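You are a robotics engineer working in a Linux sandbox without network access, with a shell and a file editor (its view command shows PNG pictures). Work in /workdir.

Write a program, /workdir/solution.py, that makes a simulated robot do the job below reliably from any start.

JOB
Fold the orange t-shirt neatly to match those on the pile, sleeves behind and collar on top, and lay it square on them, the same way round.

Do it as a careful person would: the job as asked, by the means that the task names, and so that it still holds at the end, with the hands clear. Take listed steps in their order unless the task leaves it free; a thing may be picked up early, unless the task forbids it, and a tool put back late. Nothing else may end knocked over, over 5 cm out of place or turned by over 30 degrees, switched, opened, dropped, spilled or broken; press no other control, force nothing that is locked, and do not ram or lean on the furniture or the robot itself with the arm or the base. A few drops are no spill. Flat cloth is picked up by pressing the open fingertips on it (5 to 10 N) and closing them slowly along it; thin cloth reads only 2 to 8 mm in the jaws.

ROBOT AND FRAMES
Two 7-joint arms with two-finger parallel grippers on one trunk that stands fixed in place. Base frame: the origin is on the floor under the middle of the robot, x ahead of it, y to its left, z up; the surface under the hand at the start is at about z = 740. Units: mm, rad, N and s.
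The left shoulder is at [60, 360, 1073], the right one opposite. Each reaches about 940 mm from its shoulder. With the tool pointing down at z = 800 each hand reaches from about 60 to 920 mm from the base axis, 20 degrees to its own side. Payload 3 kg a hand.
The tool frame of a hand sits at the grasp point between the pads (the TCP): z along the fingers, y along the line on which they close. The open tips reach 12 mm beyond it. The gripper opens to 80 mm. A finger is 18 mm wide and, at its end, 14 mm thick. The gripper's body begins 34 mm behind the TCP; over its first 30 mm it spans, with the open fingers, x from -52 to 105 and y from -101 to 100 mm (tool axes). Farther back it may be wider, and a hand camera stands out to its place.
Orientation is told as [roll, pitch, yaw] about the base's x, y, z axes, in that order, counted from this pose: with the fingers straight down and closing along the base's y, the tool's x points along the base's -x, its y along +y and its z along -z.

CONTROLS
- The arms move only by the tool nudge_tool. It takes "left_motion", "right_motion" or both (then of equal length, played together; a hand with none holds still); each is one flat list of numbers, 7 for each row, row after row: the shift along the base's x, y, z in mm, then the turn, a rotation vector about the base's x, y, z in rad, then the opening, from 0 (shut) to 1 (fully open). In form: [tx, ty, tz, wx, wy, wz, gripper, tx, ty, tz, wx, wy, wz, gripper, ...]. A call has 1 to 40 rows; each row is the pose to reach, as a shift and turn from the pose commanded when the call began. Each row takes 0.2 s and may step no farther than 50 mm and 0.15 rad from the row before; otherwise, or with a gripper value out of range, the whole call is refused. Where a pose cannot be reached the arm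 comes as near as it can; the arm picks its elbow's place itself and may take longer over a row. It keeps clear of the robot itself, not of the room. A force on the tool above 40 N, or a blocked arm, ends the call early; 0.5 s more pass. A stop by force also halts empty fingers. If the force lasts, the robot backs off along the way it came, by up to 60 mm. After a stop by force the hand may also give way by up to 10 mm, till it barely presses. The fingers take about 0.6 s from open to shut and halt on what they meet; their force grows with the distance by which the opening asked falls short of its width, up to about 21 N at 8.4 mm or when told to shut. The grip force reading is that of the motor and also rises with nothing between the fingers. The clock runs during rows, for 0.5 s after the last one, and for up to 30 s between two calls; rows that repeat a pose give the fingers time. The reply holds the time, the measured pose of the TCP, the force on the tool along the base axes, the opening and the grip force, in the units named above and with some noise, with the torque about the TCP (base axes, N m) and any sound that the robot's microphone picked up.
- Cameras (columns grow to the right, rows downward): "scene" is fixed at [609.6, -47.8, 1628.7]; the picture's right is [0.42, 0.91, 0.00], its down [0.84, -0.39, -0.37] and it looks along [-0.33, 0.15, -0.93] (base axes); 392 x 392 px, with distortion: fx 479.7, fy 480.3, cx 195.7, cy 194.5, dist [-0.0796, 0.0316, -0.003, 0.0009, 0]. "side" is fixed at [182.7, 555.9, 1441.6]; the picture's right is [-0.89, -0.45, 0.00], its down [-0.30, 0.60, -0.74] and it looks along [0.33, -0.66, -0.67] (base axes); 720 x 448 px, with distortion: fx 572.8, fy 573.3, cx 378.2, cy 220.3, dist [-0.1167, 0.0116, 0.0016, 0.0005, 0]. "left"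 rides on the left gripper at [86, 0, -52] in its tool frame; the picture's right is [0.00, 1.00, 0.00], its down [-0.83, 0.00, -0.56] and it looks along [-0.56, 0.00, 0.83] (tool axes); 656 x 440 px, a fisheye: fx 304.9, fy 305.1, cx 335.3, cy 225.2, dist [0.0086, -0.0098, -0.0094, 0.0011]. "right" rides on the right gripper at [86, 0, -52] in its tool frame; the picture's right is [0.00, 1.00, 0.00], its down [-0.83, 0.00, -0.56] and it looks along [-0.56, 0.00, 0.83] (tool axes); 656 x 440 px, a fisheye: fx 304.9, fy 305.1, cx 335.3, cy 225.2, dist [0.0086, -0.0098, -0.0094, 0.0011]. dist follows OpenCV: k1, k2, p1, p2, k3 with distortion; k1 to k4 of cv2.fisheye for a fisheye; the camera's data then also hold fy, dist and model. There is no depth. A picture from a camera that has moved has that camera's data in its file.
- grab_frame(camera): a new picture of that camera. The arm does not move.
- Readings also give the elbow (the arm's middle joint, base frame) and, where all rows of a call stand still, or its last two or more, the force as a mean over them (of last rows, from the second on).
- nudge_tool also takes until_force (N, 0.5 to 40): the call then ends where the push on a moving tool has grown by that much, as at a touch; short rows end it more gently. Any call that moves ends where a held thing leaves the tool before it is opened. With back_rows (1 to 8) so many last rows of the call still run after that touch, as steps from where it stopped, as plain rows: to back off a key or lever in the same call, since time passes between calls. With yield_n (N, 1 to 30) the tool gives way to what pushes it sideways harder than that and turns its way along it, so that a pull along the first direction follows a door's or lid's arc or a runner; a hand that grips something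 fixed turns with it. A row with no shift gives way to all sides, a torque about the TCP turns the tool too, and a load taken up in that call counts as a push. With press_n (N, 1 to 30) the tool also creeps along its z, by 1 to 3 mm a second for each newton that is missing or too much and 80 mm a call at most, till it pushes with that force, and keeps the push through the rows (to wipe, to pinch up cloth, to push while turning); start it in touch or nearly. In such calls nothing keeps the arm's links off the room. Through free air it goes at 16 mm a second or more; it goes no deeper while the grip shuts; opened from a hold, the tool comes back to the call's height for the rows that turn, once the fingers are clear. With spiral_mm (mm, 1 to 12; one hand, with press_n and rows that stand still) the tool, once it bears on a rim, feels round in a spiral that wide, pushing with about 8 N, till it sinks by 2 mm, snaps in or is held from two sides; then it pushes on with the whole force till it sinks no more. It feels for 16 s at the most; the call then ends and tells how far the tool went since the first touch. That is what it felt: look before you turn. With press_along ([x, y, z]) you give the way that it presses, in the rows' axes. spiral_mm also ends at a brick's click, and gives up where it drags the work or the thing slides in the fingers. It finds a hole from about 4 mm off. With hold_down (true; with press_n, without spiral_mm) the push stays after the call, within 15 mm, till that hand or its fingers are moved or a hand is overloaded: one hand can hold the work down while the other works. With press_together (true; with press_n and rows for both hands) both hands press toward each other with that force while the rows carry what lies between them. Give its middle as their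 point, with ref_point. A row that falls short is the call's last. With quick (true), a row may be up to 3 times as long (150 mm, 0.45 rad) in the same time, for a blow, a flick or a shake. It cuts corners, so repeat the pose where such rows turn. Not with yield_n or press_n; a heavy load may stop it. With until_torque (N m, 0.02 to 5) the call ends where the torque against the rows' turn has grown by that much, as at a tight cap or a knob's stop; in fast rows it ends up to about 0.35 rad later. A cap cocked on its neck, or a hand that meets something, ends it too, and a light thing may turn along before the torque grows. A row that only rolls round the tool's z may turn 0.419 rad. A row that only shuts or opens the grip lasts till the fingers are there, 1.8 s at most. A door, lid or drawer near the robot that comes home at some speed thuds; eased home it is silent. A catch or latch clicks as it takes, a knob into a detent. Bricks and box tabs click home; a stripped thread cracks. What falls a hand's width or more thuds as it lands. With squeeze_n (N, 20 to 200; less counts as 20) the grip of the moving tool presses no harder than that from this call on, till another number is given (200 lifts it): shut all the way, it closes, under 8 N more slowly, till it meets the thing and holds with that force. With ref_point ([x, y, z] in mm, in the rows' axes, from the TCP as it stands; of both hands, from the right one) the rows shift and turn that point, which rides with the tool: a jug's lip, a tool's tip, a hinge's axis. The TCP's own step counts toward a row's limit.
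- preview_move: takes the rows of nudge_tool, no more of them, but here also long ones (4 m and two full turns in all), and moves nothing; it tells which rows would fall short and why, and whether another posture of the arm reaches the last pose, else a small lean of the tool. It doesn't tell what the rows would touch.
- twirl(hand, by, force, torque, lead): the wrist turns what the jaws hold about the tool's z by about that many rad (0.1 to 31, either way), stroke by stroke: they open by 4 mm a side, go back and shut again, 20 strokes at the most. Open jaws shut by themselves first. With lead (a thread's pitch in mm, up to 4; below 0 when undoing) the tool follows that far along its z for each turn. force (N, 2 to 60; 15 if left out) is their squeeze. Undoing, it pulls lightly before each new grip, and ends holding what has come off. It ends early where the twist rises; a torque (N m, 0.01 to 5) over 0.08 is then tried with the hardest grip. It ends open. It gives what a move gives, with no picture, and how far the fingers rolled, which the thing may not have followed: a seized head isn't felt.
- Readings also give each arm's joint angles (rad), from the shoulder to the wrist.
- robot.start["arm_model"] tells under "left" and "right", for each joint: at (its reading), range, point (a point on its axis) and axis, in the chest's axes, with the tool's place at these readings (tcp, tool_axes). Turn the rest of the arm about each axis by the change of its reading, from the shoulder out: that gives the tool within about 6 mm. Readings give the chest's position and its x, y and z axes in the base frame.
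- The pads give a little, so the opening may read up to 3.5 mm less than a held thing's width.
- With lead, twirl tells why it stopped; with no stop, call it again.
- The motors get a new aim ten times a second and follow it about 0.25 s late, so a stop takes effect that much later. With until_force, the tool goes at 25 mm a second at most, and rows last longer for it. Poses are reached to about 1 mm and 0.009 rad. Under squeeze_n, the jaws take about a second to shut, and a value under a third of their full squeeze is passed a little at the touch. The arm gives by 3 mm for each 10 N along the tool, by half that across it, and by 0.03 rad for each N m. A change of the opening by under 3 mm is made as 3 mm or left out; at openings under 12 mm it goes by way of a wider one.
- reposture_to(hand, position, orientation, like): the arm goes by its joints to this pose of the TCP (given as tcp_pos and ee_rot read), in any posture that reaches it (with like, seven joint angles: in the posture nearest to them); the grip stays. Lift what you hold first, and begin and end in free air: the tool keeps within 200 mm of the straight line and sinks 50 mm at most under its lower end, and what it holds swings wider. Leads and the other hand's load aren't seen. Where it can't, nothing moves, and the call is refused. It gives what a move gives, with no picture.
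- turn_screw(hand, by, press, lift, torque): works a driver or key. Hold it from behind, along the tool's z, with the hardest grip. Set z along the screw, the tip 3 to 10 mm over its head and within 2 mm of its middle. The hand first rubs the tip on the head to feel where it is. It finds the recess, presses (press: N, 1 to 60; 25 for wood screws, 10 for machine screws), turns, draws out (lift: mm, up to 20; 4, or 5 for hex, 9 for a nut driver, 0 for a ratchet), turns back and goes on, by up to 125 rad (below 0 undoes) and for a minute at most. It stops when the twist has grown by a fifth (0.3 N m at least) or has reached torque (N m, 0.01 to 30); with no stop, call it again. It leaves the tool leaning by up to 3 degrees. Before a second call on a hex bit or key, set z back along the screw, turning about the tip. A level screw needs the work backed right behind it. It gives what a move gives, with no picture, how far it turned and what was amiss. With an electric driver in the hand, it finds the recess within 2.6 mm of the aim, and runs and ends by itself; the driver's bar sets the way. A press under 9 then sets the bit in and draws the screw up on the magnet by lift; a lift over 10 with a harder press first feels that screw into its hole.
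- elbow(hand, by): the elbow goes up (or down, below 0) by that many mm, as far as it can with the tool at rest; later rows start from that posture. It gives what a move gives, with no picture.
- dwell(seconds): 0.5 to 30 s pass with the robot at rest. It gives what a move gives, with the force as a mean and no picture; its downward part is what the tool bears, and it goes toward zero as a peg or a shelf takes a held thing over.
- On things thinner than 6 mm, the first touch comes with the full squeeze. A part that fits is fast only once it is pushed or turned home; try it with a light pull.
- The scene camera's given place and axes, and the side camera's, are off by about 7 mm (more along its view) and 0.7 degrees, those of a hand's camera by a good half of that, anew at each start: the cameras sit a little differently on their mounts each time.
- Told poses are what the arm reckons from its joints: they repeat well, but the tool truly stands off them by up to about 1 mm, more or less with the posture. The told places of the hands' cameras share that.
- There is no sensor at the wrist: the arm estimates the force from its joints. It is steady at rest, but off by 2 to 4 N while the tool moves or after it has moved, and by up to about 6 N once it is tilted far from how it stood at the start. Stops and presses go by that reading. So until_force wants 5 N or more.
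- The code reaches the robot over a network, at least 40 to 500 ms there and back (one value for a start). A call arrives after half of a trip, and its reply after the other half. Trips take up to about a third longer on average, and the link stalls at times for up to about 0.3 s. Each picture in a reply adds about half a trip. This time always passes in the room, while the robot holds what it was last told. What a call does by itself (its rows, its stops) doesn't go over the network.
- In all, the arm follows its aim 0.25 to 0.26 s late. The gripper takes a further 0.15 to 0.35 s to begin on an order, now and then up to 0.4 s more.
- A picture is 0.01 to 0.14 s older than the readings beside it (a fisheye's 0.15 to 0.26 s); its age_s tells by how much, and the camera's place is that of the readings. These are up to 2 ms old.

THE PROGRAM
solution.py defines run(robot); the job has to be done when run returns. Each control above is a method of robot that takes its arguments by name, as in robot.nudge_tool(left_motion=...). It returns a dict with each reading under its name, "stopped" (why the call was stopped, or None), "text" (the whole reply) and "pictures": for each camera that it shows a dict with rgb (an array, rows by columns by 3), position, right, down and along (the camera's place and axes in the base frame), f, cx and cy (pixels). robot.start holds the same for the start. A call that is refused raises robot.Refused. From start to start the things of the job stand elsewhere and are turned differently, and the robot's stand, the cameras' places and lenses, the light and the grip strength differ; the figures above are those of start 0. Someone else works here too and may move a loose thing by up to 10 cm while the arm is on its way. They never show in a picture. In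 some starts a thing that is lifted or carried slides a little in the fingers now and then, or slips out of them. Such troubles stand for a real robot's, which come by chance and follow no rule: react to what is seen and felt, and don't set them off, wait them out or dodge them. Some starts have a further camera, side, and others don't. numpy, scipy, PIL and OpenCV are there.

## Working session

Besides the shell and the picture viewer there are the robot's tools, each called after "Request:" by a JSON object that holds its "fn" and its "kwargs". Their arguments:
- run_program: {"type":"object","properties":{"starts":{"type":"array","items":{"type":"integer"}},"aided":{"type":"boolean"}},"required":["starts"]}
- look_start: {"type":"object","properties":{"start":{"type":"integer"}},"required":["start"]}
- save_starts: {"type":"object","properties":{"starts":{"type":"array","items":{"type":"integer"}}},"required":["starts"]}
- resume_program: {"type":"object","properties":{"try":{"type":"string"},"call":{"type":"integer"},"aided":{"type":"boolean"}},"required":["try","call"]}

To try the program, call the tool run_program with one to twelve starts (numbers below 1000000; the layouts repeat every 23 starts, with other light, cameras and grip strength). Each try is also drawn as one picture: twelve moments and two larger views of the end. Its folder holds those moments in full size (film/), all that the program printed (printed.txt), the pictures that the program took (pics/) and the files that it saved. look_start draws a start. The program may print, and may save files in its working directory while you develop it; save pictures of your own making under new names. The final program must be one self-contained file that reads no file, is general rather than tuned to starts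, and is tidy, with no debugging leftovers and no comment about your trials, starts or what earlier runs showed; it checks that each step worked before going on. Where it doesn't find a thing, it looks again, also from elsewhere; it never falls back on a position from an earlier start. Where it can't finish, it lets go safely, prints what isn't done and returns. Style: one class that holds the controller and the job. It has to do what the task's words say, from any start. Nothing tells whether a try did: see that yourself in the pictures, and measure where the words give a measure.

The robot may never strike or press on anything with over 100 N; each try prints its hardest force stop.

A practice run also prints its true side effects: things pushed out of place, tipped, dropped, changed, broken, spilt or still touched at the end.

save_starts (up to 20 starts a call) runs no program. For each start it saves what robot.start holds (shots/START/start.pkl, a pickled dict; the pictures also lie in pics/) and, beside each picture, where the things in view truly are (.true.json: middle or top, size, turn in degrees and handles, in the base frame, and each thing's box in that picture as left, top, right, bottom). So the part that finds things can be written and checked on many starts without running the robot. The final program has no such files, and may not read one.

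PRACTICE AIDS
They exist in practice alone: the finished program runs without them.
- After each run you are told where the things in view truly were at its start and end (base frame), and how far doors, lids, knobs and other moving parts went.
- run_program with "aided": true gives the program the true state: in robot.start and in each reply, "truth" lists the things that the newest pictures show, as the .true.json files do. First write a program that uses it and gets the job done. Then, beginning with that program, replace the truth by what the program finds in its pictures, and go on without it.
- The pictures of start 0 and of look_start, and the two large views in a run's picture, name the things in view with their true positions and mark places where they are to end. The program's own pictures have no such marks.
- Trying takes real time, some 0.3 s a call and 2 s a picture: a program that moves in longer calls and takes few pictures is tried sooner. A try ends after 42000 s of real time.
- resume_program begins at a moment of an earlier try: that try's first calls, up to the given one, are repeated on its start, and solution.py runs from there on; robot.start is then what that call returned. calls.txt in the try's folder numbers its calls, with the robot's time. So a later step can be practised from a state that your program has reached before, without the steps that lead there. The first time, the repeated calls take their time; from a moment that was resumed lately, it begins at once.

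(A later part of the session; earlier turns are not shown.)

```bash
cd /workdir; wc dev/core.py; cat dev/core.py | sed -n 1,420p
```

```text
  906  6002 49449 dev/core.py
"""Fold a t-shirt that lies face down and lay it, face up, on the pile beside it.

Both hands fold the sides onto the back and then the collar end over the hem. The right hand takes the
bundle by a corner of its fold, swings it round on the table and draws it up onto the pile.
Lengths are in mm, angles in rad.
"""
from contextlib import suppress
from itertools import product
from types import SimpleNamespace

import cv2
import numpy as np
from scipy.ndimage import gaussian_filter1d
from scipy.optimize import least_squares, linprog
from scipy.spatial.transform import Rotation

HANDS = ("left", "right")
SIDE = {"left": 1, "right": -1}
SHOULDER = {"left": np.array([60.0, 360.0, 1073.0]), "right": np.array([60.0, -360.0, 1073.0])}
WRIST_NEAR, WRIST_FAR = 222.0, 705.0        # comfortable distances of the wrist from its shoulder
UP = np.array([0.0, 0.0, 1.0])
TOOL_DOWN = np.diag([-1.0, 1.0, -1.0])      # tool axes at zero roll, pitch and yaw
CAMERA = np.array([86.3, 0.0, -52.0])       # hand camera, tool frame
CAMERA_TILT = np.radians(34.2)
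PADS = np.array([[-4.5, -46.5, 6.6], [-4.5, 46.5, 6.6]])  # middles of the open pads, tool frame
OPEN = 80.0
TIP = 12.0                                  # the fingertips reach this far beyond the TCP
TABLE = 740.0
PILE_TOP = TABLE + 42
TRAIL = 165.0                               # a towed bundle swivels about a point this far behind the hand
SLANT = 0.61                                # towed by a corner, it travels at this angle to its length
GYRATION = 80.0                             # the radius at which friction resists its turning
AFAR = 120.0                                # from farther off its place it is swung, not pulled straight

# Half a t-shirt, from the corner of the hem round to the neck: (along, across).
PATTERN = np.array([[0, 166.5], [267, 165], [251, 204], [343, 260], [399, 164],
                    [440, 63], [449, 53.5], [437.5, 28.5], [434.5, 0]])
FLAT, ONE_SIDE, STRIP, BUNDLE = range(4)


def heading(angle):
    return np.array([np.cos(angle), np.sin(angle)])


def yaw(angle):
    return Rotation.from_rotvec(angle * UP)


def at(xy, z):
    return np.array([xy[0], xy[1], z], float)


def wrapped(angle, lowest, period=2 * np.pi):
    return (angle - lowest) % period + lowest


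def ease(t):
    t = np.clip(t, 0, 1)
    return t * t * (3 - 2 * t)


def lengths(points):
    """The distance along a line of points at each of them."""
    return np.append(0, np.cumsum(np.linalg.norm(np.diff(points, axis=0), axis=1) + 1e-6))


def wrist_distance(hand, place, turn):
    fingers = turn.apply(-UP)
    flange = place - SHOULDER[hand] - 207 * fingers
    across = flange - (flange @ fingers) * fingers
    return np.linalg.norm(flange - 88 * across / np.linalg.norm(across))


def in_reach(hand, place, turn, nearest=WRIST_NEAR):
    """The turn, leant as little as it takes for the wrist to be within the arm's reach."""
    out = place - SHOULDER[hand]
    axis = np.cross(UP, out) / np.linalg.norm(out[:2])
    lean = 0.0
    while wrist_distance(hand, place, Rotation.from_rotvec(lean * axis) * turn) < nearest and lean < 0.7:
        lean += 0.004
    while wrist_distance(hand, place, Rotation.from_rotvec(lean * axis) * turn) > WRIST_FAR and lean > -0.7:
        lean -= 0.004
    return Rotation.from_rotvec(lean * axis) * turn


def splayed(hand, place, turn):
    """The turn, leant about the fingers' closing line where that reaches a far place with both tips level."""
    axis, back = turn.apply([0, 1, 0]), at(SHOULDER[hand] - place, 0)
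    gain = np.cross(axis, UP) @ back / np.linalg.norm(back)
    lean = Rotation.identity()
    while abs(gain) > 0.4 and wrist_distance(hand, place, lean * turn) > WRIST_FAR and lean.magnitude() < 0.4:
        lean = Rotation.from_rotvec(0.01 * np.sign(gain) * axis) * lean
    return lean * turn


def frame(origin, angle, **more):
    """A frame on the table: u runs toward the collar, v to its left."""
    axes = np.array([heading(angle), heading(angle + np.pi / 2)])
    origin = np.array(origin, float)
    return SimpleNamespace(origin=origin, angle=angle, u=axes[0], v=axes[1],
                           world=lambda p: origin + np.asarray(p) @ axes,
                           local=lambda p: (np.asarray(p) - origin) @ axes.T, **more)


def polygon_distance(points, polygon):
    """Signed distance from a clockwise or anticlockwise polygon, positive outside."""
    a, b = polygon, np.roll(polygon, -1, axis=0)
    edge, rel = b - a, points[:, None] - a
    t = np.clip((rel * edge).sum(2) / ((edge ** 2).sum(1) + 1e-9), 0, 1)
    gap = np.linalg.norm(rel - t[..., None] * edge, axis=2).min(1)
    spans = (a[:, 1] > points[:, 1:]) != (b[:, 1] > points[:, 1:])
    crossing = a[:, 0] + rel[..., 1] * edge[:, 0] / np.where(edge[:, 1] == 0, 1e-9, edge[:, 1])
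    inside = (spans & (points[:, :1] < crossing)).sum(1) % 2 == 1
    return np.where(inside, -gap, gap)


def balanced(rgb):
    """The picture's colour shares, with the table top made grey."""
    image = cv2.GaussianBlur(rgb.astype(np.float32), (0, 0), 0.8)
    sample = image[20:290:4, 60:600:4].reshape(-1, 3)
    high, low = sample.max(1), sample.min(1)
    grey = sample[(high > 60) & (high - low < 0.33 * high)]
    if len(grey) > 200:
        image /= np.median(grey / grey[:, 1:2], axis=0)
    return (image / (image.sum(2, keepdims=True) + 12)).transpose(2, 0, 1)


def orange(rgb):
    r, g, b = balanced(rgb)
    return (r - b > 0.17) & (g - b > 0.085) & (r - g > 0.06)


def blue(rgb):
    r, g, b = balanced(rgb)
    return (b - r > 0.11) & (b - g > 0.06)


def rays(picture, pixels):
    matrix = np.array([[picture["f"], 0, picture["cx"]], [0, picture["fy"], picture["cy"]], [0, 0, 1]])
    flat = cv2.fisheye.undistortPoints(np.ascontiguousarray(pixels, float).reshape(-1, 1, 2), matrix,
                                       np.asarray(picture["dist"], float))[:, 0]
    way = flat[:, :1] * picture["right"] + flat[:, 1:] * picture["down"] + picture["along"]
    return way / np.linalg.norm(way, axis=1, keepdims=True)


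def pad_pixels(rgb):
    """Middles of the two dark pads of the open gripper, and how far their areas are from the right size."""
    image = cv2.GaussianBlur(rgb.astype(np.float32), (0, 0), 1.2)
    found, areas, colour = [], [], None
    for left in (135, 405):
        patch = image[285:420, left:left + 130]
        shade = cv2.blur(patch.max(2), (25, 35))[30:90, 35:95]
        row, col = np.array(np.unravel_index(shade.argmin(), shade.shape)) + [30, 35]
        if colour is None:
            colour = np.median(patch[row - 12:row + 12, col - 12:col + 12].reshape(-1, 3), axis=0)
        dark = ((patch - colour).max(2) < 10 + 0.3 * colour.max()).astype(np.uint8)
        dark = cv2.morphologyEx(dark, cv2.MORPH_OPEN, np.ones((7, 7), np.uint8))
        _, labels, stats, middles = cv2.connectedComponentsWithStats(dark)
        found.append(middles[labels[row, col]] + [left, 285])
        areas.append(stats[labels[row, col], cv2.CC_STAT_AREA])
    return np.array(found), np.abs(np.log(np.array(areas) / (0.033 * (found[1][0] - found[0][0]) ** 2))).max()


def fit_box(points, angle):
    """Measure a folded garment from its outline; the origin is the middle of the edge opposite the collar."""
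    origin = points.mean(0)
    for _ in range(5):
        box = frame(origin, angle)
        u, v = box.local(points).T
        (u0, u1), (v0, v1) = np.percentile(u, [1, 99.5]), np.percentile(v, [2, 98])
        middle = (v0 + v1) / 2
        flank = (u > u0 + 25) & (u < u1 - 45)
        foot = (np.abs(v - middle) < (v1 - v0) / 2 - 22) & (u < (u0 + u1) / 2)
        picks = (flank & (v > middle), flank & (v < middle))
        if min(picks[0].sum(), picks[1].sum(), foot.sum()) < 8:
            return None
        left, right = (np.polyfit(u[pick] - u0, v[pick], 1) for pick in picks)
        near = np.polyfit(v[foot] - middle, u[foot], 1)
        origin = box.world([near[1], (left[1] + right[1]) / 2])
        angle += np.arctan((left[0] + right[0]) / 2)
    u, v = frame(origin, angle).local(points).T
    length = np.sort(u)[-3]
    widths = np.polyval(left - right, [0, length])
    tips = [v[np.argmax(np.where(side * v > 15, u, -np.inf))] for side in (1, -1)]
    beyond = np.maximum(np.abs(v) - np.interp(u, [0, length], widths) / 2, -u)
    return frame(origin, angle, length=length, width=widths.mean(), taper=widths[1] - widths[0],
                 ragged=u[foot].std(), collar=np.mean(tips), jut=np.sort(beyond)[-3], outline=points,
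                 middle=origin + heading(angle) * length / 2)


def find_box(points, expected=None):
    """Measure a folded garment that lies at about the angle expected, or else with its collar at its ragged end."""
    angle = np.radians(cv2.minAreaRect(points.astype(np.float32))[2])
    boxes = [fit_box(points, wrapped(angle + k * np.pi / 2, -np.pi)) for k in range(4)]
    return min((box for box in boxes if box and box.length > 0.95 * box.width), default=None,
               key=lambda box: box.ragged if expected is None else -np.cos(box.angle - expected))


def new_grip(edge, outward, angle, span, **more):
    """How to pinch an edge that faces outward: the hand's yaw, its opening, and how far in the inner finger stands."""
    return SimpleNamespace(**{"edge": edge, "outward": heading(outward), "yaw": angle, "span": span, "bite": span - 8,
                              "drift": np.zeros(2), "splay": yaw(0), "level": False, **more})


def tow_track(start, end, angles, farthest, corner, late):
    """The hand's way, rows of (x, y, heading), that takes a trailing bundle through these headings, or None.

    The bundle swivels about a point that trails the hand and can only advance toward it. The advance at
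    each heading is chosen for a long straight finish within the right arm's reach. The bundle keeps clear
    of the pile's corner until the raised hand leads it over, with so many late steps of the turn to go.
    """
    ways, count = heading(angles), len(angles)
    pivot = start - TRAIL * ways[:, 0]
    limits, bounds = [], []
    for k, angle in enumerate(angles):
        travel = ways * (np.arange(count) <= k)
        place = pivot + TRAIL * ways[:, k]
        fences = [(bearing, SHOULDER["right"][:2], -1) for bearing in heading(np.radians(np.arange(-20, 51, 10))).T]
        fences += [([1, 0], [farthest, 0], 0), ([0, -1], [0, -640], 0)]
        if k == count - 1 - late:
            fences.append((heading(angle + np.pi / 2), corner + 35 * heading(angle + np.pi / 2), 0))
        elif k < count - 1 - late and abs(angle - angles[-1]) < np.pi / 2:
            fences.append((heading(angle - SLANT), corner - 42 * heading(angle - SLANT), 0))
        for normal, post, reach in fences:
            limits.append(np.append(normal @ travel, reach))
            bounds.append(normal @ (post - place))
    cost = np.concatenate([np.full(count - 1, 0.1), [-1, 0.4]])
    plan = linprog(cost, limits, bounds, np.column_stack([ways, [0, 0]]), end - TRAIL * ways[:, -1] - pivot,
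                   [(4, None)] * (count - 1) + [(70, 290), (760, 870)])
    if not plan.success:
        return None
    pivots = np.repeat(pivot + np.cumsum(np.vstack([[0, 0], (ways * plan.x[:-1]).T]), axis=0), 2, axis=0)[1:-1]
    knots = np.column_stack([pivots + TRAIL * np.repeat(ways.T, 2, axis=0), np.repeat(angles, 2)])
    run = lengths(knots[:, :2])
    steps = np.arange(-40, run[-1] + 45, 5)
    return np.column_stack([gaussian_filter1d(np.interp(steps, run, column), 3, mode="nearest") for column in knots.T])


class ShirtFolder:
    def __init__(self, robot):
        self.robot = robot
        self.reading = robot.start
        self.aim = {hand: (*self.measured(hand), self.reading[hand + "_grip_width"]) for hand in HANDS}
        self.mounts = {hand: (0.6, np.zeros(3)) for hand in HANDS}     # (doubt, offset) of each hand's camera
        self.scale = None       # the shirt's size against the pattern
        self.shirt = None       # where the shirt was last seen, and how far it is folded
        self.pile = None
        self.first_seen = {}
        self.troubles = (RuntimeError, robot.Refused)

    # ---------------------------------------------------------------- motion

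    def measured(self, hand):
        return (np.array(self.reading[hand + "_tcp_pos"], float),
                Rotation.from_euler("xyz", self.reading[hand + "_ee_rot"]))

    def rows(self, paths):
        motions = {}
        for hand, path in paths.items():
            place, turn, _ = self.aim[hand]
            motions[hand + "_motion"] = [
                float(x) for p, r, opening in path
                for x in (*(p - place), *(r * turn.inv()).as_rotvec(), np.clip(opening / OPEN, 0, 1))]
        return motions

    def passable(self, paths):
        """Whether the arms keep clear of each other and of the trunk on these paths."""
        count = len(next(iter(paths.values())))
        picks = np.linspace(0, count - 1, min(count, 40)).round().astype(int)
        reply = self.robot.preview_move(**self.rows({hand: [path[k] for k in picks] for hand, path in paths.items()}))
        return "would meet" not in reply["text"]

    def play(self, paths, **options):
        """Run rows of (place, turn, opening) for one hand or both; return the rest if cloth slipped in a hand."""
        count = len(next(iter(paths.values())))
        for first in range(0, count, 40):
            part = {hand: path[first:first + 40] for hand, path in paths.items()}
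            self.reading = self.robot.nudge_tool(**self.rows(part), **options)
            stopped, missed = self.reading["stopped"], 0.0
            for hand, path in part.items():
                now = self.measured(hand)
                gap = np.linalg.norm(now[0] - path[-1][0])
                self.aim[hand] = path[-1] if gap < 5 and not options and not stopped else (*now, path[-1][2])
                missed = max(missed, gap)
            if stopped and "left the tool" in stopped:
                gaps = sum(np.linalg.norm([row[0] - self.aim[hand][0] for row in part[hand]], axis=1) for hand in part)
                return {hand: path[min(first + gaps.argmin() + 1, count - 1):] for hand, path in paths.items()}
            if stopped:
                raise RuntimeError(stopped)
            if missed > 25 and not options:
                raise RuntimeError("a hand fell short of its place")
        return None

    def sample(self, curves, step, nearest=WRIST_NEAR):
        """Rows no longer than the step along curves, t in 0..1 -> (place, turn, opening)."""
        count = 2
        while count < 200:
            paths, longest = {}, 0.0
            for hand, curve in curves.items():
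                lean = (self.aim[hand][1] * curve(0.0)[1].inv()).as_rotvec()
                paths[hand], near = [], wrist_distance(hand, *self.aim[hand][:2])
                for t in np.linspace(0, 1, count + 1)[1:]:
                    place, turn, opening = curve(t)
                    turn = Rotation.from_rotvec(lean * max(0, 1 - 2 * t)) * turn
                    paths[hand].append((place, in_reach(hand, place, turn, min(nearest, near + 150 * t)), opening))
                for (p0, r0, _), (p1, r1, _) in zip([self.aim[hand]] + paths[hand], paths[hand]):
                    longest = max(longest, np.linalg.norm(p1 - p0) / step, (r1 * r0.inv()).magnitude() / 0.14)
            if longest <= 1:
                return paths
            count = max(count + 1, int(count * min(longest, 3)))
        raise RuntimeError("no smooth path")

    def follow(self, curves, step=45.0, nearest=WRIST_NEAR):
        self.play(self.sample(curves, step, nearest))

    def go(self, step=48.0, hop=0.0, **goals):
        """Move hands to (place, turn[, opening]); two hands take turns where they would pass closely."""
        def share(t, window):
            s = np.clip((t - window[0]) / (window[1] - window[0]), 0, 1)
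            return s + 0.48 * s * s * (1 - s)

        def place(hand, t, window, low=False):
            start, s = self.aim[hand][0], share(t, window)
            way = goals[hand][0] - start
            if not low:
                return start + s * way + hop * np.sin(np.pi * s) * UP
            level, climb = ((0.2, 1), (0, 0.5)) if way[2] < 0 else ((0, 0.8), (0.5, 1))
            return start + way * [share(s, level), share(s, level), share(s, climb)] + hop * np.sin(np.pi * s) * UP

        def gaps(windows):
            return [np.linalg.norm((place("left", t, windows["left"]) - place("right", t, windows["right"]))[:2])
                    for t in np.linspace(0, 1, 15)]

        def curve(hand, window, low):
            first, last = self.aim[hand][1].as_euler("xyz"), goals[hand][1].as_euler("xyz")
            opening = goals[hand][2] if len(goals[hand]) > 2 else self.aim[hand][2]
            return lambda t: (place(hand, t, window, low),
                              Rotation.from_euler("xyz", first + share(t, turning) * (last - first)), opening)

        orders, turning = [dict.fromkeys(HANDS, (0, 1))], (0, 1)
        if len(goals) == 1:
            return self.follow({hand: curve(hand, (0, 1), False) for hand in goals}, step)
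        apart = gaps(orders[0])
        orders += [{"left": (0, 0.6), "right": (0.35, 1)}, {"left": (0.35, 1), "right": (0, 0.6)}]
        if min(apart) < min(270, apart[0] - 10, apart[-1] - 10):
            orders.sort(key=lambda windows: -min(gaps(windows)))
        if min(apart[0], apart[-1]) < 230 < max(apart[0], apart[-1]):
            turning = (0, 0.75) if apart[-1] < apart[0] else (0.25, 1)
        for windows, low in product(orders, (False, True)):
            paths = self.sample({hand: curve(hand, windows[hand], low) for hand in goals}, step)
            if self.passable(paths):
                return self.play(paths)
        waiting = list(goals)
        while waiting:
            plans = (self.sample({hand: curve(hand, (0, 1), low)}, step) for low in (False, True) for hand in waiting)
            paths = next(filter(self.passable, plans), None)
            if paths is None:
                raise RuntimeError("the arms find no way to their places")
            self.play(paths)
            waiting.remove(*paths)

    def untwist(self, hand):
        """Bring the raised arm's elbow back over its shoulder, where the two upper joints have wound apart."""
        turn, tilt, twist, bend, _, wrist, _ = self.reading[hand + "_joint angles"]
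        if abs(twist) > 0.8:
            place, orientation, _ = self.aim[hand]
            like = [turn + twist, tilt * np.cos(twist), 0.0, bend, 0.0, wrist, turn + twist]
            with suppress(self.robot.Refused):
                self.reading = self.robot.reposture_to(hand=hand, position=place.tolist(), like=np.array(like).tolist(),
                                                       orientation=orientation.as_euler("xyz").tolist())

    # ---------------------------------------------------------------- seeing

    def picture(self, hand, reading=None):
        """A picture of the hand's camera, its place corrected by where the pads show in it."""
        picture = dict((reading or self.robot.grab_frame(camera=hand))["pictures"][hand])
        picture["opening"] = self.reading[hand + "_grip_width"]
        axes = self.measured(hand)[1].as_matrix() @ TOOL_DOWN
        if picture["opening"] > OPEN - 1:
            pixels, doubt = pad_pixels(picture["rgb"])
            across = [np.eye(3) - np.outer(way, way) for way in rays(picture, pixels) @ axes]
            offset = np.linalg.solve(sum(across), sum(a @ pad for a, pad in zip(across, PADS))) - CAMERA
            if doubt < self.mounts[hand][0] and np.linalg.norm(offset) < 28:
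                self.mounts[hand] = doubt, offset
        picture["position"] = picture["position"] + axes @ self.mounts[hand][1]
        return picture

    def outline(self, picture, colour, z):
        """The free outline of the largest patch of a colour on the table, as points at height z."""
        mask = cv2.morphologyEx(colour(picture["rgb"]).astype(np.uint8), cv2.MORPH_OPEN, np.ones((3, 3), np.uint8))
        mask = cv2.resize(mask, None, fx=2, fy=2, interpolation=cv2.INTER_NEAREST)
        contours = cv2.findContours(mask, cv2.RETR_EXTERNAL, cv2.CHAIN_APPROX_NONE)[0]
        for contour in sorted(contours, key=cv2.contourArea, reverse=True):
            if cv2.contourArea(contour) < 3000:
                break
            pixels = contour[::3, 0] / 2 - 0.25
            col, row = (pixels - [picture["cx"], picture["cy"]]).T
            pad = 1.45 * picture["opening"]
            clear = (row < 68) | ((np.abs(col) < pad - 36) & (row < 170)) | ((np.abs(col) > pad + 110) & (row < 130))
            free = clear & (pixels[:, 1] > 2) & (pixels[:, 0] < mask.shape[1] / 2 - 4) & (np.hypot(col, row) < 318)
            if free.sum() < 20:
                continue
            way = rays(picture, pixels[free])
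            way = way[way[:, 2] < -0.25]
            points = (picture["position"] + way * (z - picture["position"][2]) / way[:, 2:])[:, :2]
            if len(points) >= 20 and (np.abs(points.mean(0) - [575, 0]) < [375, 680]).all():
                return points
        return None

    def viewpoint(self, target, height, back, beside=0.0):
        """The hand's pose for its camera to look down on a point of the table from behind."""
        turn = Rotation.from_euler("y", CAMERA_TILT - np.arctan2(back, height) - 0.13)
        eye = at(target + [-back, beside], TABLE + height)
        return eye - turn.apply(TOOL_DOWN @ CAMERA), turn, OPEN

    def fit_shirt(self, points, guess, folded=()):
        """Fit the pattern, less the sides that are folded in, to an outline."""
        points = points[::max(1, len(points) // 250)]

        def build(x):
```

```bash
cd /workdir; sed -n 420,900p dev/core.py
```

```text
        def build(x):
            scale = x[3] if self.scale is None else self.scale
            half = PATTERN * scale
            shirt = frame(x[:2], x[2], half=half, scale=scale,
                          creases={side: x[4 + 2 * k:6 + 2 * k] for k, side in enumerate(folded)})
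            local = shirt.local(points)
            gap = polygon_distance(local, np.vstack([half, half[-2::-1] * [1, -1]]))
            for side, (low, high) in shirt.creases.items():
                gap = np.maximum(gap, side * local[:, 1] - low - (high - low) * local[:, 0] / half[-1, 0])
            return shirt, gap

        middle = guess.local(points).mean(0)
        start = [*guess.origin, guess.angle, 1.0] + [95.0, 95.0] * len(folded)
        best = None
        for shift in ([0, 0], middle - [255, -40 * sum(folded)]):
            start[:2] = guess.world(shift)
            fit = least_squares(lambda x: np.append(build(x)[1], 20 * (x[3] - 1)), start, loss="soft_l1", f_scale=2,
                                x_scale=[1, 1, 0.005, 0.005] + [1, 1] * len(folded), max_nfev=40)
            if best is None or fit.cost < best.cost:
                best = fit
            if np.percentile(np.abs(best.fun), 90) < 4:
                break
        shirt, gap = build(best.x)
        shirt.misfit, shirt.jut = np.percentile(np.abs(gap), 90), np.sort(gap)[-3]
        return shirt

    def find(self, colour, hand):
        """Roughly where the cloth of a colour lies, from the first pictures or else by searching the table."""
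        seen = [points for points in self.first_seen[colour] if points is not None]
        self.first_seen[colour] = []
        for target in ([520, 20], [520, 240], [700, 100]) if hand == "left" else ([480, -400], [680, -400], [520, -180]):
            if not seen:
                self.go(hop=20, **{hand: self.viewpoint(np.array(target, float), 450, 90)})
                seen = [points for points in [self.outline(self.picture(hand), colour, TABLE + 3)] if points is not None]
        if not seen:
            raise RuntimeError(f"the {colour.__name__} shirt is not to be seen")
        return np.vstack(seen)

    def measure(self, colour, middle, angle=None):
        """Look down on a folded shirt with the right hand, again if it is not in the middle of the view."""
        for height in (380, 380, 440, 440):
            view = self.viewpoint(middle, height, 50)
            if np.linalg.norm(self.aim["right"][0] - view[0]) > 5:
                self.go(hop=30, right=view)
            z = PILE_TOP - 8
            if colour is orange:
                z = np.interp(np.linalg.norm(middle - self.pile.middle), [70, 220], [PILE_TOP + 12, TABLE + 16])
            points = self.outline(self.picture("right"), colour, z)
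            if points is None:
                middle = self.find(colour, "right").mean(0)
                continue
            box = find_box(points, angle)
            found = box.middle if box else points.mean(0)
            if box and np.linalg.norm(found - middle) < 60 and box.jut < (30 if colour is orange else 12):
                return box
            middle = found
        raise RuntimeError(f"the folded {colour.__name__} shirt could not be measured")

    def recognise(self, outline, guess):
        """The shirt's pose and how far it is folded, or None if the outline fits no stage of the folding."""
        box = fit_box(outline, guess.angle)
        if box and self.pile and box.width < 1.27 * self.pile.width and box.jut < 30:
            if box.length > 1.8 * self.pile.length:
                box.stage = STRIP
                return box
            box = fit_box(outline, guess.angle + np.pi)
            if box and 0.8 < box.length / self.pile.length < 1.3:
                box.stage = BUNDLE
                return box
            return None
        shirt = self.fit_shirt(outline, guess)
        if shirt.misfit > 8 and self.scale:
            half = self.fit_shirt(outline, guess, (1,))
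            shirt = half if half.misfit < shirt.misfit else shirt
        shirt.stage, shirt.outline = ONE_SIDE if shirt.creases else FLAT, outline
        return shirt if shirt.misfit < 15 else None

    def survey(self, guess, stage, pile_middle=None):
        """Look down on the shirt with the left hand, from further places until it is recognised."""
        size, z = (260, TABLE + 16) if stage == BUNDLE else (470, TABLE + 2 + 2 * stage)
        middle = guess.world([105 if stage == BUNDLE else 228, -30 if stage == ONE_SIDE else 0])
        for beside in (40, 40, 110, -30):
            aside = (at([max(middle[0] - 60, 420), middle[1] - 290], TABLE + 240), yaw(0), OPEN)
            try:
                self.go(hop=20, left=self.viewpoint(middle, 230 + 0.5 * size, 0.3 * size, beside),
                        right=aside if pile_middle is None else self.viewpoint(pile_middle, 380, 50))
            except self.troubles:
                self.clear_hands()
                continue
            for hand in HANDS:
                self.untwist(hand)
            outline = self.outline(self.picture("left"), orange, z)
            if outline is None:
                outline = self.find(orange, "left")
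            seen = (outline.min(0) + outline.max(0)) / 2
            shirt = self.recognise(outline, guess)
            if shirt and np.linalg.norm(seen - middle) < 70 and (shirt.stage == BUNDLE or size > 400):
                self.shirt = shirt
                return
            middle, size = seen, 500
        raise RuntimeError("the shirt lies in no shape that can be folded further")

    def drift(self, hand, outline, z, colour=orange, keep=None, within=150):
        """How far the cloth below the hand lies from where the outline has it; None if it doesn't match."""
        seen = self.outline(self.picture(hand), colour, z)
        if seen is None:
            return None
        known = outline[::3]
        seen = seen[np.linalg.norm(seen - self.aim[hand][0][:2], axis=1) < within][::2]
        if keep:
            seen = seen[keep(seen)]
        if colour is orange:
            seen = seen[polygon_distance(seen, known) > -25]    # deeper in lies the print
        if len(seen) < 10:
            return None
        fit = least_squares(lambda x: np.append(polygon_distance(seen - x, known), 0.15 * x), [0.5, 0.5],
                            loss="soft_l1", f_scale=2, max_nfev=30)
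        return fit.x if np.percentile(np.abs(fit.fun[:-2]), 70) < 9 else None

    # ---------------------------------------------------------------- handling cloth

    def holds(self, hand):
        return self.reading[hand + "_grip_width"] > 0.9

    def close_on(self, grips):
        """Press the fingertips down and close them slowly, the inner one keeping its place."""
        paths = {}
        for hand, grip in grips.items():
            place, turn, _ = self.aim[hand]
            inward = np.sin(grip.roll) * UP - np.cos(grip.roll) * at(grip.outward, 0)
            openings = np.concatenate([[grip.span] * 5, np.repeat(np.linspace(grip.span, 0, 10)[1:], 2), [0] * 3])
            shifts = np.concatenate([[0] * 5, np.linspace(0, grip.span / 2 - 2, 19), [grip.span / 2 - 2] * 2])
            paths[hand] = [(place + inward * shift, turn, opening) for shift, opening in zip(shifts, openings)]
        for _ in range(4):
            if not self.play(paths, press_n=8.0):
                break
            paths = {hand: [(*self.aim[hand][:2], max(0, self.reading[hand + "_grip_width"] - 4 * k))
                            for k in (1, 2, 3, 4, 20)] for hand in grips}
        self.play({hand: [(self.aim[hand][0] + rise * UP, self.aim[hand][1], 0.0) for rise in (0, 0, 4, 8, 8)]
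                   for hand in grips})
        for _ in range(2):
            if any(self.holds(hand) and self.reading[hand + "_grip_width"] < 5
                   and self.reading[hand + "_grip_force"] < 12 for hand in grips):
                self.reading = self.robot.dwell(seconds=0.8)

    def pinch(self, grips, outline, thickness, floor=TABLE):
        """Pinch up the cloth's edge: one finger stays on the cloth, the other comes in from outside."""
        def over(hand, grip, height):
            turn = Rotation.from_rotvec(grip.roll * np.cross(UP, at(grip.outward, 0))) * grip.splay * yaw(grip.yaw)
            tips = at(grip.edge + grip.drift + grip.outward * (grip.span / 2 - grip.bite), floor + height)
            if grip.level:
                turn = splayed(hand, at(tips, floor + TIP), turn)
            return tips + TIP * turn.apply(UP), turn, grip.span

        for attempt in range(3):
            self.go(hop=0 if attempt else 20, **{hand: over(hand, grip, 55) for hand, grip in grips.items()})
            for hand, grip in grips.items():
                if abs(self.reading[hand + "_joint angles"][0]) > 2.2:
                    raise RuntimeError("an arm is wound up")
                drift = self.drift(hand, outline, floor + grip.rim)
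                if drift is not None and np.linalg.norm(drift) < 30:
                    # The height of a thick rim is not known well, which misleads along the line of sight.
                    grip.drift = drift if grip.rim < 10 else (drift @ grip.outward) * grip.outward
                elif not attempt:
                    raise RuntimeError("the shirt has moved")
            self.go(step=25, **{hand: over(hand, grip, thickness + 3) for hand, grip in grips.items()})
            self.close_on(grips)
            grips = {hand: grip for hand, grip in grips.items() if not self.holds(hand)}
            if not grips:
                return
            self.go(**{hand: (self.aim[hand][0] + 25 * UP, self.aim[hand][1], 0) for hand in grips})
            for grip in grips.values():
                if attempt:
                    grip.span, grip.bite, grip.roll = 36, 48, 0
                else:
                    grip.span, grip.bite = grip.span + 8, grip.bite + 8
        raise RuntimeError("the fingers closed on nothing")

    def carry(self, curves, step, nearest=WRIST_NEAR):
        """Follow curves with cloth in the hands; tell whether all of them still hold it."""
        paths = self.sample(curves, step, nearest)
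        for _ in range(5):
            paths = self.play(paths)
            if paths:
                self.reading = self.robot.dwell(seconds=0.8)
            if not paths or not all(map(self.holds, curves)):
                break
        return not paths and all(map(self.holds, curves))

    def arc(self, hand, grip, goal, angle, rise):
        """The curve on which a pinched edge goes over to a place on the table."""
        start = self.aim[hand][0]
        end = at(goal, TABLE + TIP + grip.landing)
        first = grip.yaw + (self.aim[hand][1] * yaw(-grip.yaw)).as_rotvec()[2]
        axis = np.cross(UP, end - start) / (np.linalg.norm((end - start)[:2]) + 1e-6)

        def curve(t):
            s = (1 - np.cos(np.pi * t)) / 2
            lean = Rotation.from_rotvec(axis * grip.lean * ease(2 * s - 1))
            height = rise * np.linalg.norm(end - start) * abs(np.sin(np.pi * t)) ** 1.3
            return start + s * (end - start) + height * UP, lean * grip.splay * yaw(first + s * (angle - first)), 0.0
        return curve

    def fold_over(self, grips, rise, aim_again=None):
        """Carry the pinched edges over the crease and lay them down; lay them back if one gets away."""
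        starts = {hand: self.aim[hand][0][:2] for hand in grips}
        arcs = {hand: self.arc(hand, grip, grip.goal, grip.end_yaw, rise) for hand, grip in grips.items()}

        def part(curve, first, last, shift):
            return lambda t: (curve(first + t * (last - first))[0] + at(shift * ease(t), 0),
                              *curve(first + t * (last - first))[1:])

        pause = 0.68 if aim_again else 1
        held = all(map(self.holds, grips)) and self.carry(
            {hand: part(arc, 0, pause, np.zeros(2)) for hand, arc in arcs.items()}, 30)
        if held and aim_again:
            shift = aim_again()
            held = self.carry({hand: part(arc, pause, 1, shift) for hand, arc in arcs.items()}, 24)
        if not held:
            self.follow({hand: self.arc(hand, grip, starts[hand], grip.yaw, 0.1) for hand, grip in grips.items()}, 30)
            self.let_go(grips, lambda grip: 25 * grip.outward)
            raise RuntimeError("the cloth slipped out of the fingers")
        self.let_go(grips, lambda grip: 45 * grip.onward)

    def let_go(self, grips, stroke):
        """Open the fingers, stroke down the edge that stood between them, and leave the cloth."""
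        self.play({hand: [(*self.aim[hand][:2], 26.0)] for hand in grips})

        def curve(hand, grip):
            start, turn, _ = self.aim[hand]
            return lambda t: (start + at(stroke(grip) * min(1, 1.5 * t), 0) + grip.exit * max(0, 2 * t - 1) ** 2,
                              turn, 26.0)

        self.follow({hand: curve(hand, grip) for hand, grip in grips.items()}, 34)

    def release(self, onward, opening):
        """Open the right hand so that only its outer finger moves, and lift it clear."""
        start, turn, _ = self.aim["right"]
        places = [start + at(onward * (opening / 2 - 3) * share, 0) for share in (0, 0.25, 0.75, 1)]
        self.play({"right": [(place, in_reach("right", place, turn, 182), opening) for place in places]})
        start, turn, _ = self.aim["right"]
        self.follow({"right": lambda t: (start + at(onward * 10 * t, 70 * t), turn, opening)}, 30, 182)

    def clear_hands(self):
        """Set down whatever is held, open the hands and raise them off the table, the farther one first."""
        self.aim = {hand: (*self.measured(hand), self.aim[hand][2]) for hand in HANDS}
        hands = sorted(HANDS, key=lambda hand: -self.aim[hand][0][0])
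        for hand in hands:
            place, turn, opening = self.aim[hand]
            if opening < 1 and self.holds(hand):
                over_pile = self.pile and np.linalg.norm(place[:2] - self.pile.middle) < 260
                low = min(place[2], (PILE_TOP if over_pile else TABLE) + TIP + 20)
                with suppress(*self.troubles):
                    self.go(step=25, **{hand: (at(place, low), turn, 0.0)})
        for hand in hands:
            place, turn, opening = self.aim[hand]
            if place[2] < TABLE + 130:
                with suppress(*self.troubles):
                    self.play({hand: [(place, turn, max(opening, 40.0))]})
                    self.go(step=30, **{hand: (at(place, TABLE + 140), turn)})

    # ---------------------------------------------------------------- the job

    def fold_side(self, side):
        """Fold one side and its sleeve onto the back, so that the strip gets the pile's width."""
        shirt, width = self.shirt, self.pile.width + 6
        crease = (1.5 * width - shirt.creases[-side]) / 2 if shirt.creases else [width / 2] * 2
        hem_corner, _, cuff_low, cuff_tip = shirt.half[:4]
        cuff = (cuff_tip - cuff_low) / np.linalg.norm(cuff_tip - cuff_low)
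        near, far = HANDS[::-side]      # the near hand ends under the other's arm, so it leaves low and sideways
        spots = {near: (hem_corner + [22, 0], 0.0, 14, at(-side * 60 * shirt.v, 40)),
                 far: (cuff_tip - 28 * cuff, np.arctan2(cuff[1], cuff[0]), 20 if shirt.creases else 14, 75 * UP)}
        grips, seen = {}, shirt.local(shirt.outline) * [1, side]
        for hand, (edge, slant, landing, leave) in spots.items():
            if np.linalg.norm(seen - edge, axis=1).min() > 14:      # turned in: take the edge that is there
                level = seen[np.abs(seen[:, 0] - edge[0]) < 12]
                edge, slant = max(level, key=lambda point: point[1], default=edge), 0.0
            grips[hand] = new_grip(
                shirt.world(edge * [1, side]), shirt.angle + side * (slant + np.pi / 2), shirt.angle + side * slant,
                span=34, roll=0.07, rim=2.5, landing=landing, lean=0.1, end_yaw=shirt.angle - side * slant,
                onward=heading(shirt.angle - side * (slant + np.pi / 2)), exit=leave)
        self.pinch(grips, shirt.outline, 3)
        for grip in grips.values():
            along, across = shirt.local(grip.edge - grip.bite * grip.outward)
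            line = np.interp(along, [0, shirt.half[-1, 0]], crease)
            grip.goal = shirt.world([along, side * (2 * line + 12) - across]) + grip.drift
        self.fold_over(grips, 0.36)
        return shirt

    def fold_collar(self):
        """Take the strip by its shoulders, draw it clear of the robot and roll its upper half over the hem."""
        strip = self.shirt
        u, v = strip.local(strip.outline).T
        grips = {}
        for hand, side in SIDE.items():
            across = side * max((strip.width + 0.8 * strip.taper) / 2 - 13, 68)
            shoulder = np.median(u[(np.abs(v - across) < 5) & (u > strip.length / 2)])
            angle = strip.angle - side * np.pi / 2
            splay = Rotation.from_rotvec(-side * at(strip.u, 0) * np.clip((82 - abs(across)) / 150, 0, 0.12))
            grips[hand] = new_grip(strip.world([shoulder, across]), strip.angle, angle, span=45, roll=0.14, rim=4,
                                   level=True, splay=splay, landing=18, lean=0.2, end_yaw=angle, onward=-strip.u,
                                   exit=55 * UP, across=across)
        self.pinch(grips, strip.outline, 8)
        push = strip.u * np.clip(385 - strip.origin[0], 5, max(5, 822 - strip.world([strip.length, 0])[0]))
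        goals = {hand: self.aim[hand][0] + at(push, 0) for hand in grips}
        self.go(step=18, **{hand: (goals[hand], splayed(hand, goals[hand], grip.splay * yaw(grip.yaw)))
                            for hand, grip in grips.items()})
        moved = frame(strip.origin + push, strip.angle)
        for grip in grips.values():
            grip.goal = moved.world([-30, grip.across - 8])     # hides the hem; the tow shifts this half leftward

        def aim_again():
            """Where the hem really lies, as each hand sees its own corner of it."""
            drifts = [self.drift(hand, strip.outline + push, TABLE + 8, within=170,
                                 keep=lambda p: (side * moved.local(p)[:, 1] > 15) & (moved.local(p)[:, 0] < 90))
                      for hand, side in SIDE.items()]
            drifts = [drift for drift in drifts if drift is not None and np.linalg.norm(drift) < 35]
            return np.mean(drifts, axis=0) if drifts else np.zeros(2)

        self.fold_over(grips, 0.21, aim_again)
        return frame(moved.world([-42, 0]), strip.angle)

    def fold(self):
        """Fold step by step, going on from whatever stage the shirt is seen in after each."""
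        self.first_seen = {colour: [self.outline(self.picture(hand, self.robot.start), colour, TABLE + 3)
                                    for hand in HANDS] for colour in (orange, blue)}
        points, pile_middle = self.find(orange, "left"), self.find(blue, "right").mean(0)
        guess = self.fit_shirt(points, frame([points[:, 0].max() - 450, points[:, 1].mean()], 0.0))
        self.survey(guess, FLAT, pile_middle)
        self.pile, self.scale = self.measure(blue, pile_middle), self.shirt.scale
        steps = {FLAT: lambda: self.fold_side(1), ONE_SIDE: lambda: self.fold_side(-1), STRIP: self.fold_collar}
        for _ in range(7):
            guess, stage = self.shirt, self.shirt.stage
            try:
                guess, stage = steps[stage](), stage + 1
            except self.troubles:
                self.clear_hands()
            self.survey(guess, stage, self.pile.middle if stage == BUNDLE else None)
            if self.shirt.stage == BUNDLE:
                return
        raise RuntimeError("the folds did not hold")

    def target(self):
        """Where the bundle is to lie."""
        return frame(self.pile.world([(self.pile.length - self.shirt.length) / 2 + 3, 0]), self.pile.angle)

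    def offset(self, pose=None):
        """How far the bundle's corners lie from their places, along or across the pile."""
        corners = np.array([[0, -0.5], [0, 0.5], [1, -0.5], [1, 0.5]]) * [self.shirt.length, self.shirt.width]
        return np.abs(self.target().local((pose or self.shirt).world(corners)) - corners).max()

    def off_pile(self, points):
        half = np.array([self.pile.length, self.pile.width]) / 2
        return np.linalg.norm(np.maximum(np.abs(self.pile.local(points) - half * [1, 0]) - half, 0), axis=-1)

    def next_pull(self):
        """A spot on the bundle's edge, the way that edge faces, and the pose to draw it to; None if no pull helps."""
        bundle, target = self.shirt, self.target()
        corner = bundle.width / 2 - bundle.taper / 4 - 4
        if self.offset() >= AFAR:
            return np.array([0, -corner]), np.pi + 0.38, frame(target.world([0, 4]), target.angle)
        holds = [([0, sign * corner], np.pi - sign * 0.38, np.pi - sign * SLANT) for sign in (1, -1)]
        holds += [([0, share * corner], np.pi, np.pi) for share in (-0.5, 0, 0.5)]
        holds += [([share * bundle.length, sign * bundle.width / 2], sign * np.pi / 2, sign * np.pi / 2)
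                  for share in (0.2, 0.35, 0.5, 0.65) for sign in (1, -1)]
        best, least = None, self.offset() - 4
        for (spot, outward, way), distance in product(holds, range(10, 160, 4)):
            spot = np.array(spot)
            lever = (spot - [bundle.length / 2, 0]) @ heading(way - np.pi / 2)
            angle = bundle.angle + distance * lever / (GYRATION ** 2 + lever ** 2)
            pose = frame(frame(bundle.world(spot + distance * heading(way)), angle).world(-spot), angle)
            cost = self.offset(pose) + 0.06 * spot[0]       # far from the fold, a pull slides the halves apart
            if cost < least:
                best, least = (spot, outward, pose), cost
        return best

    def way_to_pile(self, start, end, turn):
        """The hand's way as rows of (x, y, turn so far): a swing from afar, else a straight line."""
        first, share = self.shirt.angle + np.pi + SLANT, np.linspace(0, 1, 25)
        farthest = max(820, self.pile.world([self.pile.length, 0])[0] + 210)
        corner = self.pile.world([self.pile.length, self.pile.width / 2 + 5])
        swerves = (0, 0.3, -0.3, 0.6, -0.6) if self.offset() >= AFAR else ()
        for swerve, late in [*product(swerves, range(7)), *product(swerves, [len(share)])]:
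            short = 0.065 if late else 0.0      # on the pile the bundle swivels more readily
            angles = first + (turn + short) * share + swerve * np.sin(np.pi * share)
            track = tow_track(start, end, angles, farthest, corner, late)
            if track is not None:
                return track - [0, 0, first]
        return np.linspace([*start, 0], [*end, turn], 60)

    def draw(self, poses):
        """Draw the held bundle along rows of (x, y, z, yaw)."""
        run = lengths(poses * [1, 1, 1, 100])

        def curve(t):
            *place, angle = (np.interp(t * run[-1], run, column) for column in poses.T)
            return np.array(place), yaw(angle), 0.0

        def hand():
            return frame(self.aim["right"][0][:2], self.aim["right"][1].as_euler("xyz")[2])

        before = hand()
        held = self.carry({"right": curve}, 26, 190)
        self.shirt = fit_box(hand().world(before.local(self.shirt.outline)), self.shirt.angle + hand().angle - before.angle)
        if not held:
            raise RuntimeError("the folded shirt slipped out of the fingers")

    def tow(self, spot, outward, goal):
        """Pinch the bundle's edge and draw it to a new pose: low over the table, high over the pile."""
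        bundle = self.shirt
        turn = wrapped(goal.angle - bundle.angle, -1.5 * np.pi)
        edge = bundle.outline[np.linalg.norm(bundle.outline - bundle.world(spot), axis=1).argmin()]
        last_yaw = wrapped(goal.angle + outward + np.pi / 2, goal.angle - 1.75, np.pi)
        grip = new_grip(edge, bundle.angle + outward, last_yaw - turn, span=50, roll=0.14, rim=20, level=True)
        floor = PILE_TOP if self.off_pile(edge - grip.bite * grip.outward) < 15 else TABLE
        self.pinch({"right": grip}, bundle.outline, 16, floor)

        held, end = self.aim["right"][0][:2], goal.world(spot - 29 * heading(outward))
        lift = min(14 + 0.25 * np.linalg.norm(end - held), 58)
        inward = (bundle.middle - held) / np.linalg.norm(bundle.middle - held)
        track = self.way_to_pile(held + 0.24 * lift * inward, end, turn)
        away, run = np.minimum.accumulate(self.off_pile(track[:, :2])), lengths(track[:, :2])
        heights = np.minimum(np.interp(ease((200 - away) / 140), [0, 1], [TABLE + 50, PILE_TOP + lift]),
                             PILE_TOP + 14 + np.sqrt(90 * (run[-1] - run)))
        poses = np.column_stack([track[:, :2], heights + TIP, grip.yaw + track[:, 2]])
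        self.go(step=22, right=(poses[0, :3], yaw(grip.yaw)))
        before_pile = np.argmax(away < 50)
        if before_pile:
            self.draw(poses[:before_pile + 1])
            drift = self.drift("right", self.pile.outline, PILE_TOP - 12, blue, within=260)
            if drift is None or np.linalg.norm(drift) > 20:
                raise RuntimeError("the pile has moved")
        self.draw(poses[before_pile:])
        self.release(heading(goal.angle + outward), 44)

    def check_pile(self):
        """Measure the pile afresh, by the edges that show where the bundle lies on it."""
        if self.off_pile(self.shirt.outline).min() > 30:
            with suppress(RuntimeError):
                self.pile = self.measure(blue, self.pile.middle)
                return
        drift = self.drift("right", self.pile.outline, PILE_TOP - 8, blue, within=500,
                           keep=lambda points: polygon_distance(points, self.shirt.outline[::3]) > 14)
        if drift is not None and np.linalg.norm(drift) > 8:
            self.pile = fit_box(self.pile.outline + drift, self.pile.angle)

    def stack(self):
        """Bring the bundle onto the pile, and draw it on until it is seen to lie square."""
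        self.go(left=(at([480, self.shirt.origin[1] + 420], 1000), yaw(0)))
        self.check_pile()
        for _ in range(6):
            pull = self.next_pull() if self.offset() >= 20 else None
            if pull is None:
                break
            self.untwist("right")
            try:
                self.tow(*pull)
            except self.troubles:
                self.clear_hands()
            self.shirt = self.measure(orange, self.shirt.middle, self.shirt.angle)
            self.check_pile()
        if self.offset() > 25:
            raise RuntimeError(f"it lies {self.offset():.0f} mm off its place on the pile")

    def check_fold(self):
        shirt, pile = self.shirt, self.pile
        if max(abs(shirt.length - pile.length), abs(shirt.width - pile.width)) > 25:
            raise RuntimeError(f"it measures {shirt.length:.0f} by {shirt.width:.0f} mm, "
                               f"those on the pile {pile.length:.0f} by {pile.width:.0f} mm")
        if shirt.jut > 15 or abs(shirt.collar) > 20:
            raise RuntimeError("its halves lie askew")

    def work(self):
        steps = (("folded, nor laid on the pile", self.fold), ("laid square on the pile", self.stack),
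                 ("folded neatly", self.check_fold))
        for outcome, step in steps:
            try:
                step()
            except self.troubles as trouble:
                print(f"Not done: the shirt is not {outcome}: {trouble}.")
                self.clear_hands()
```

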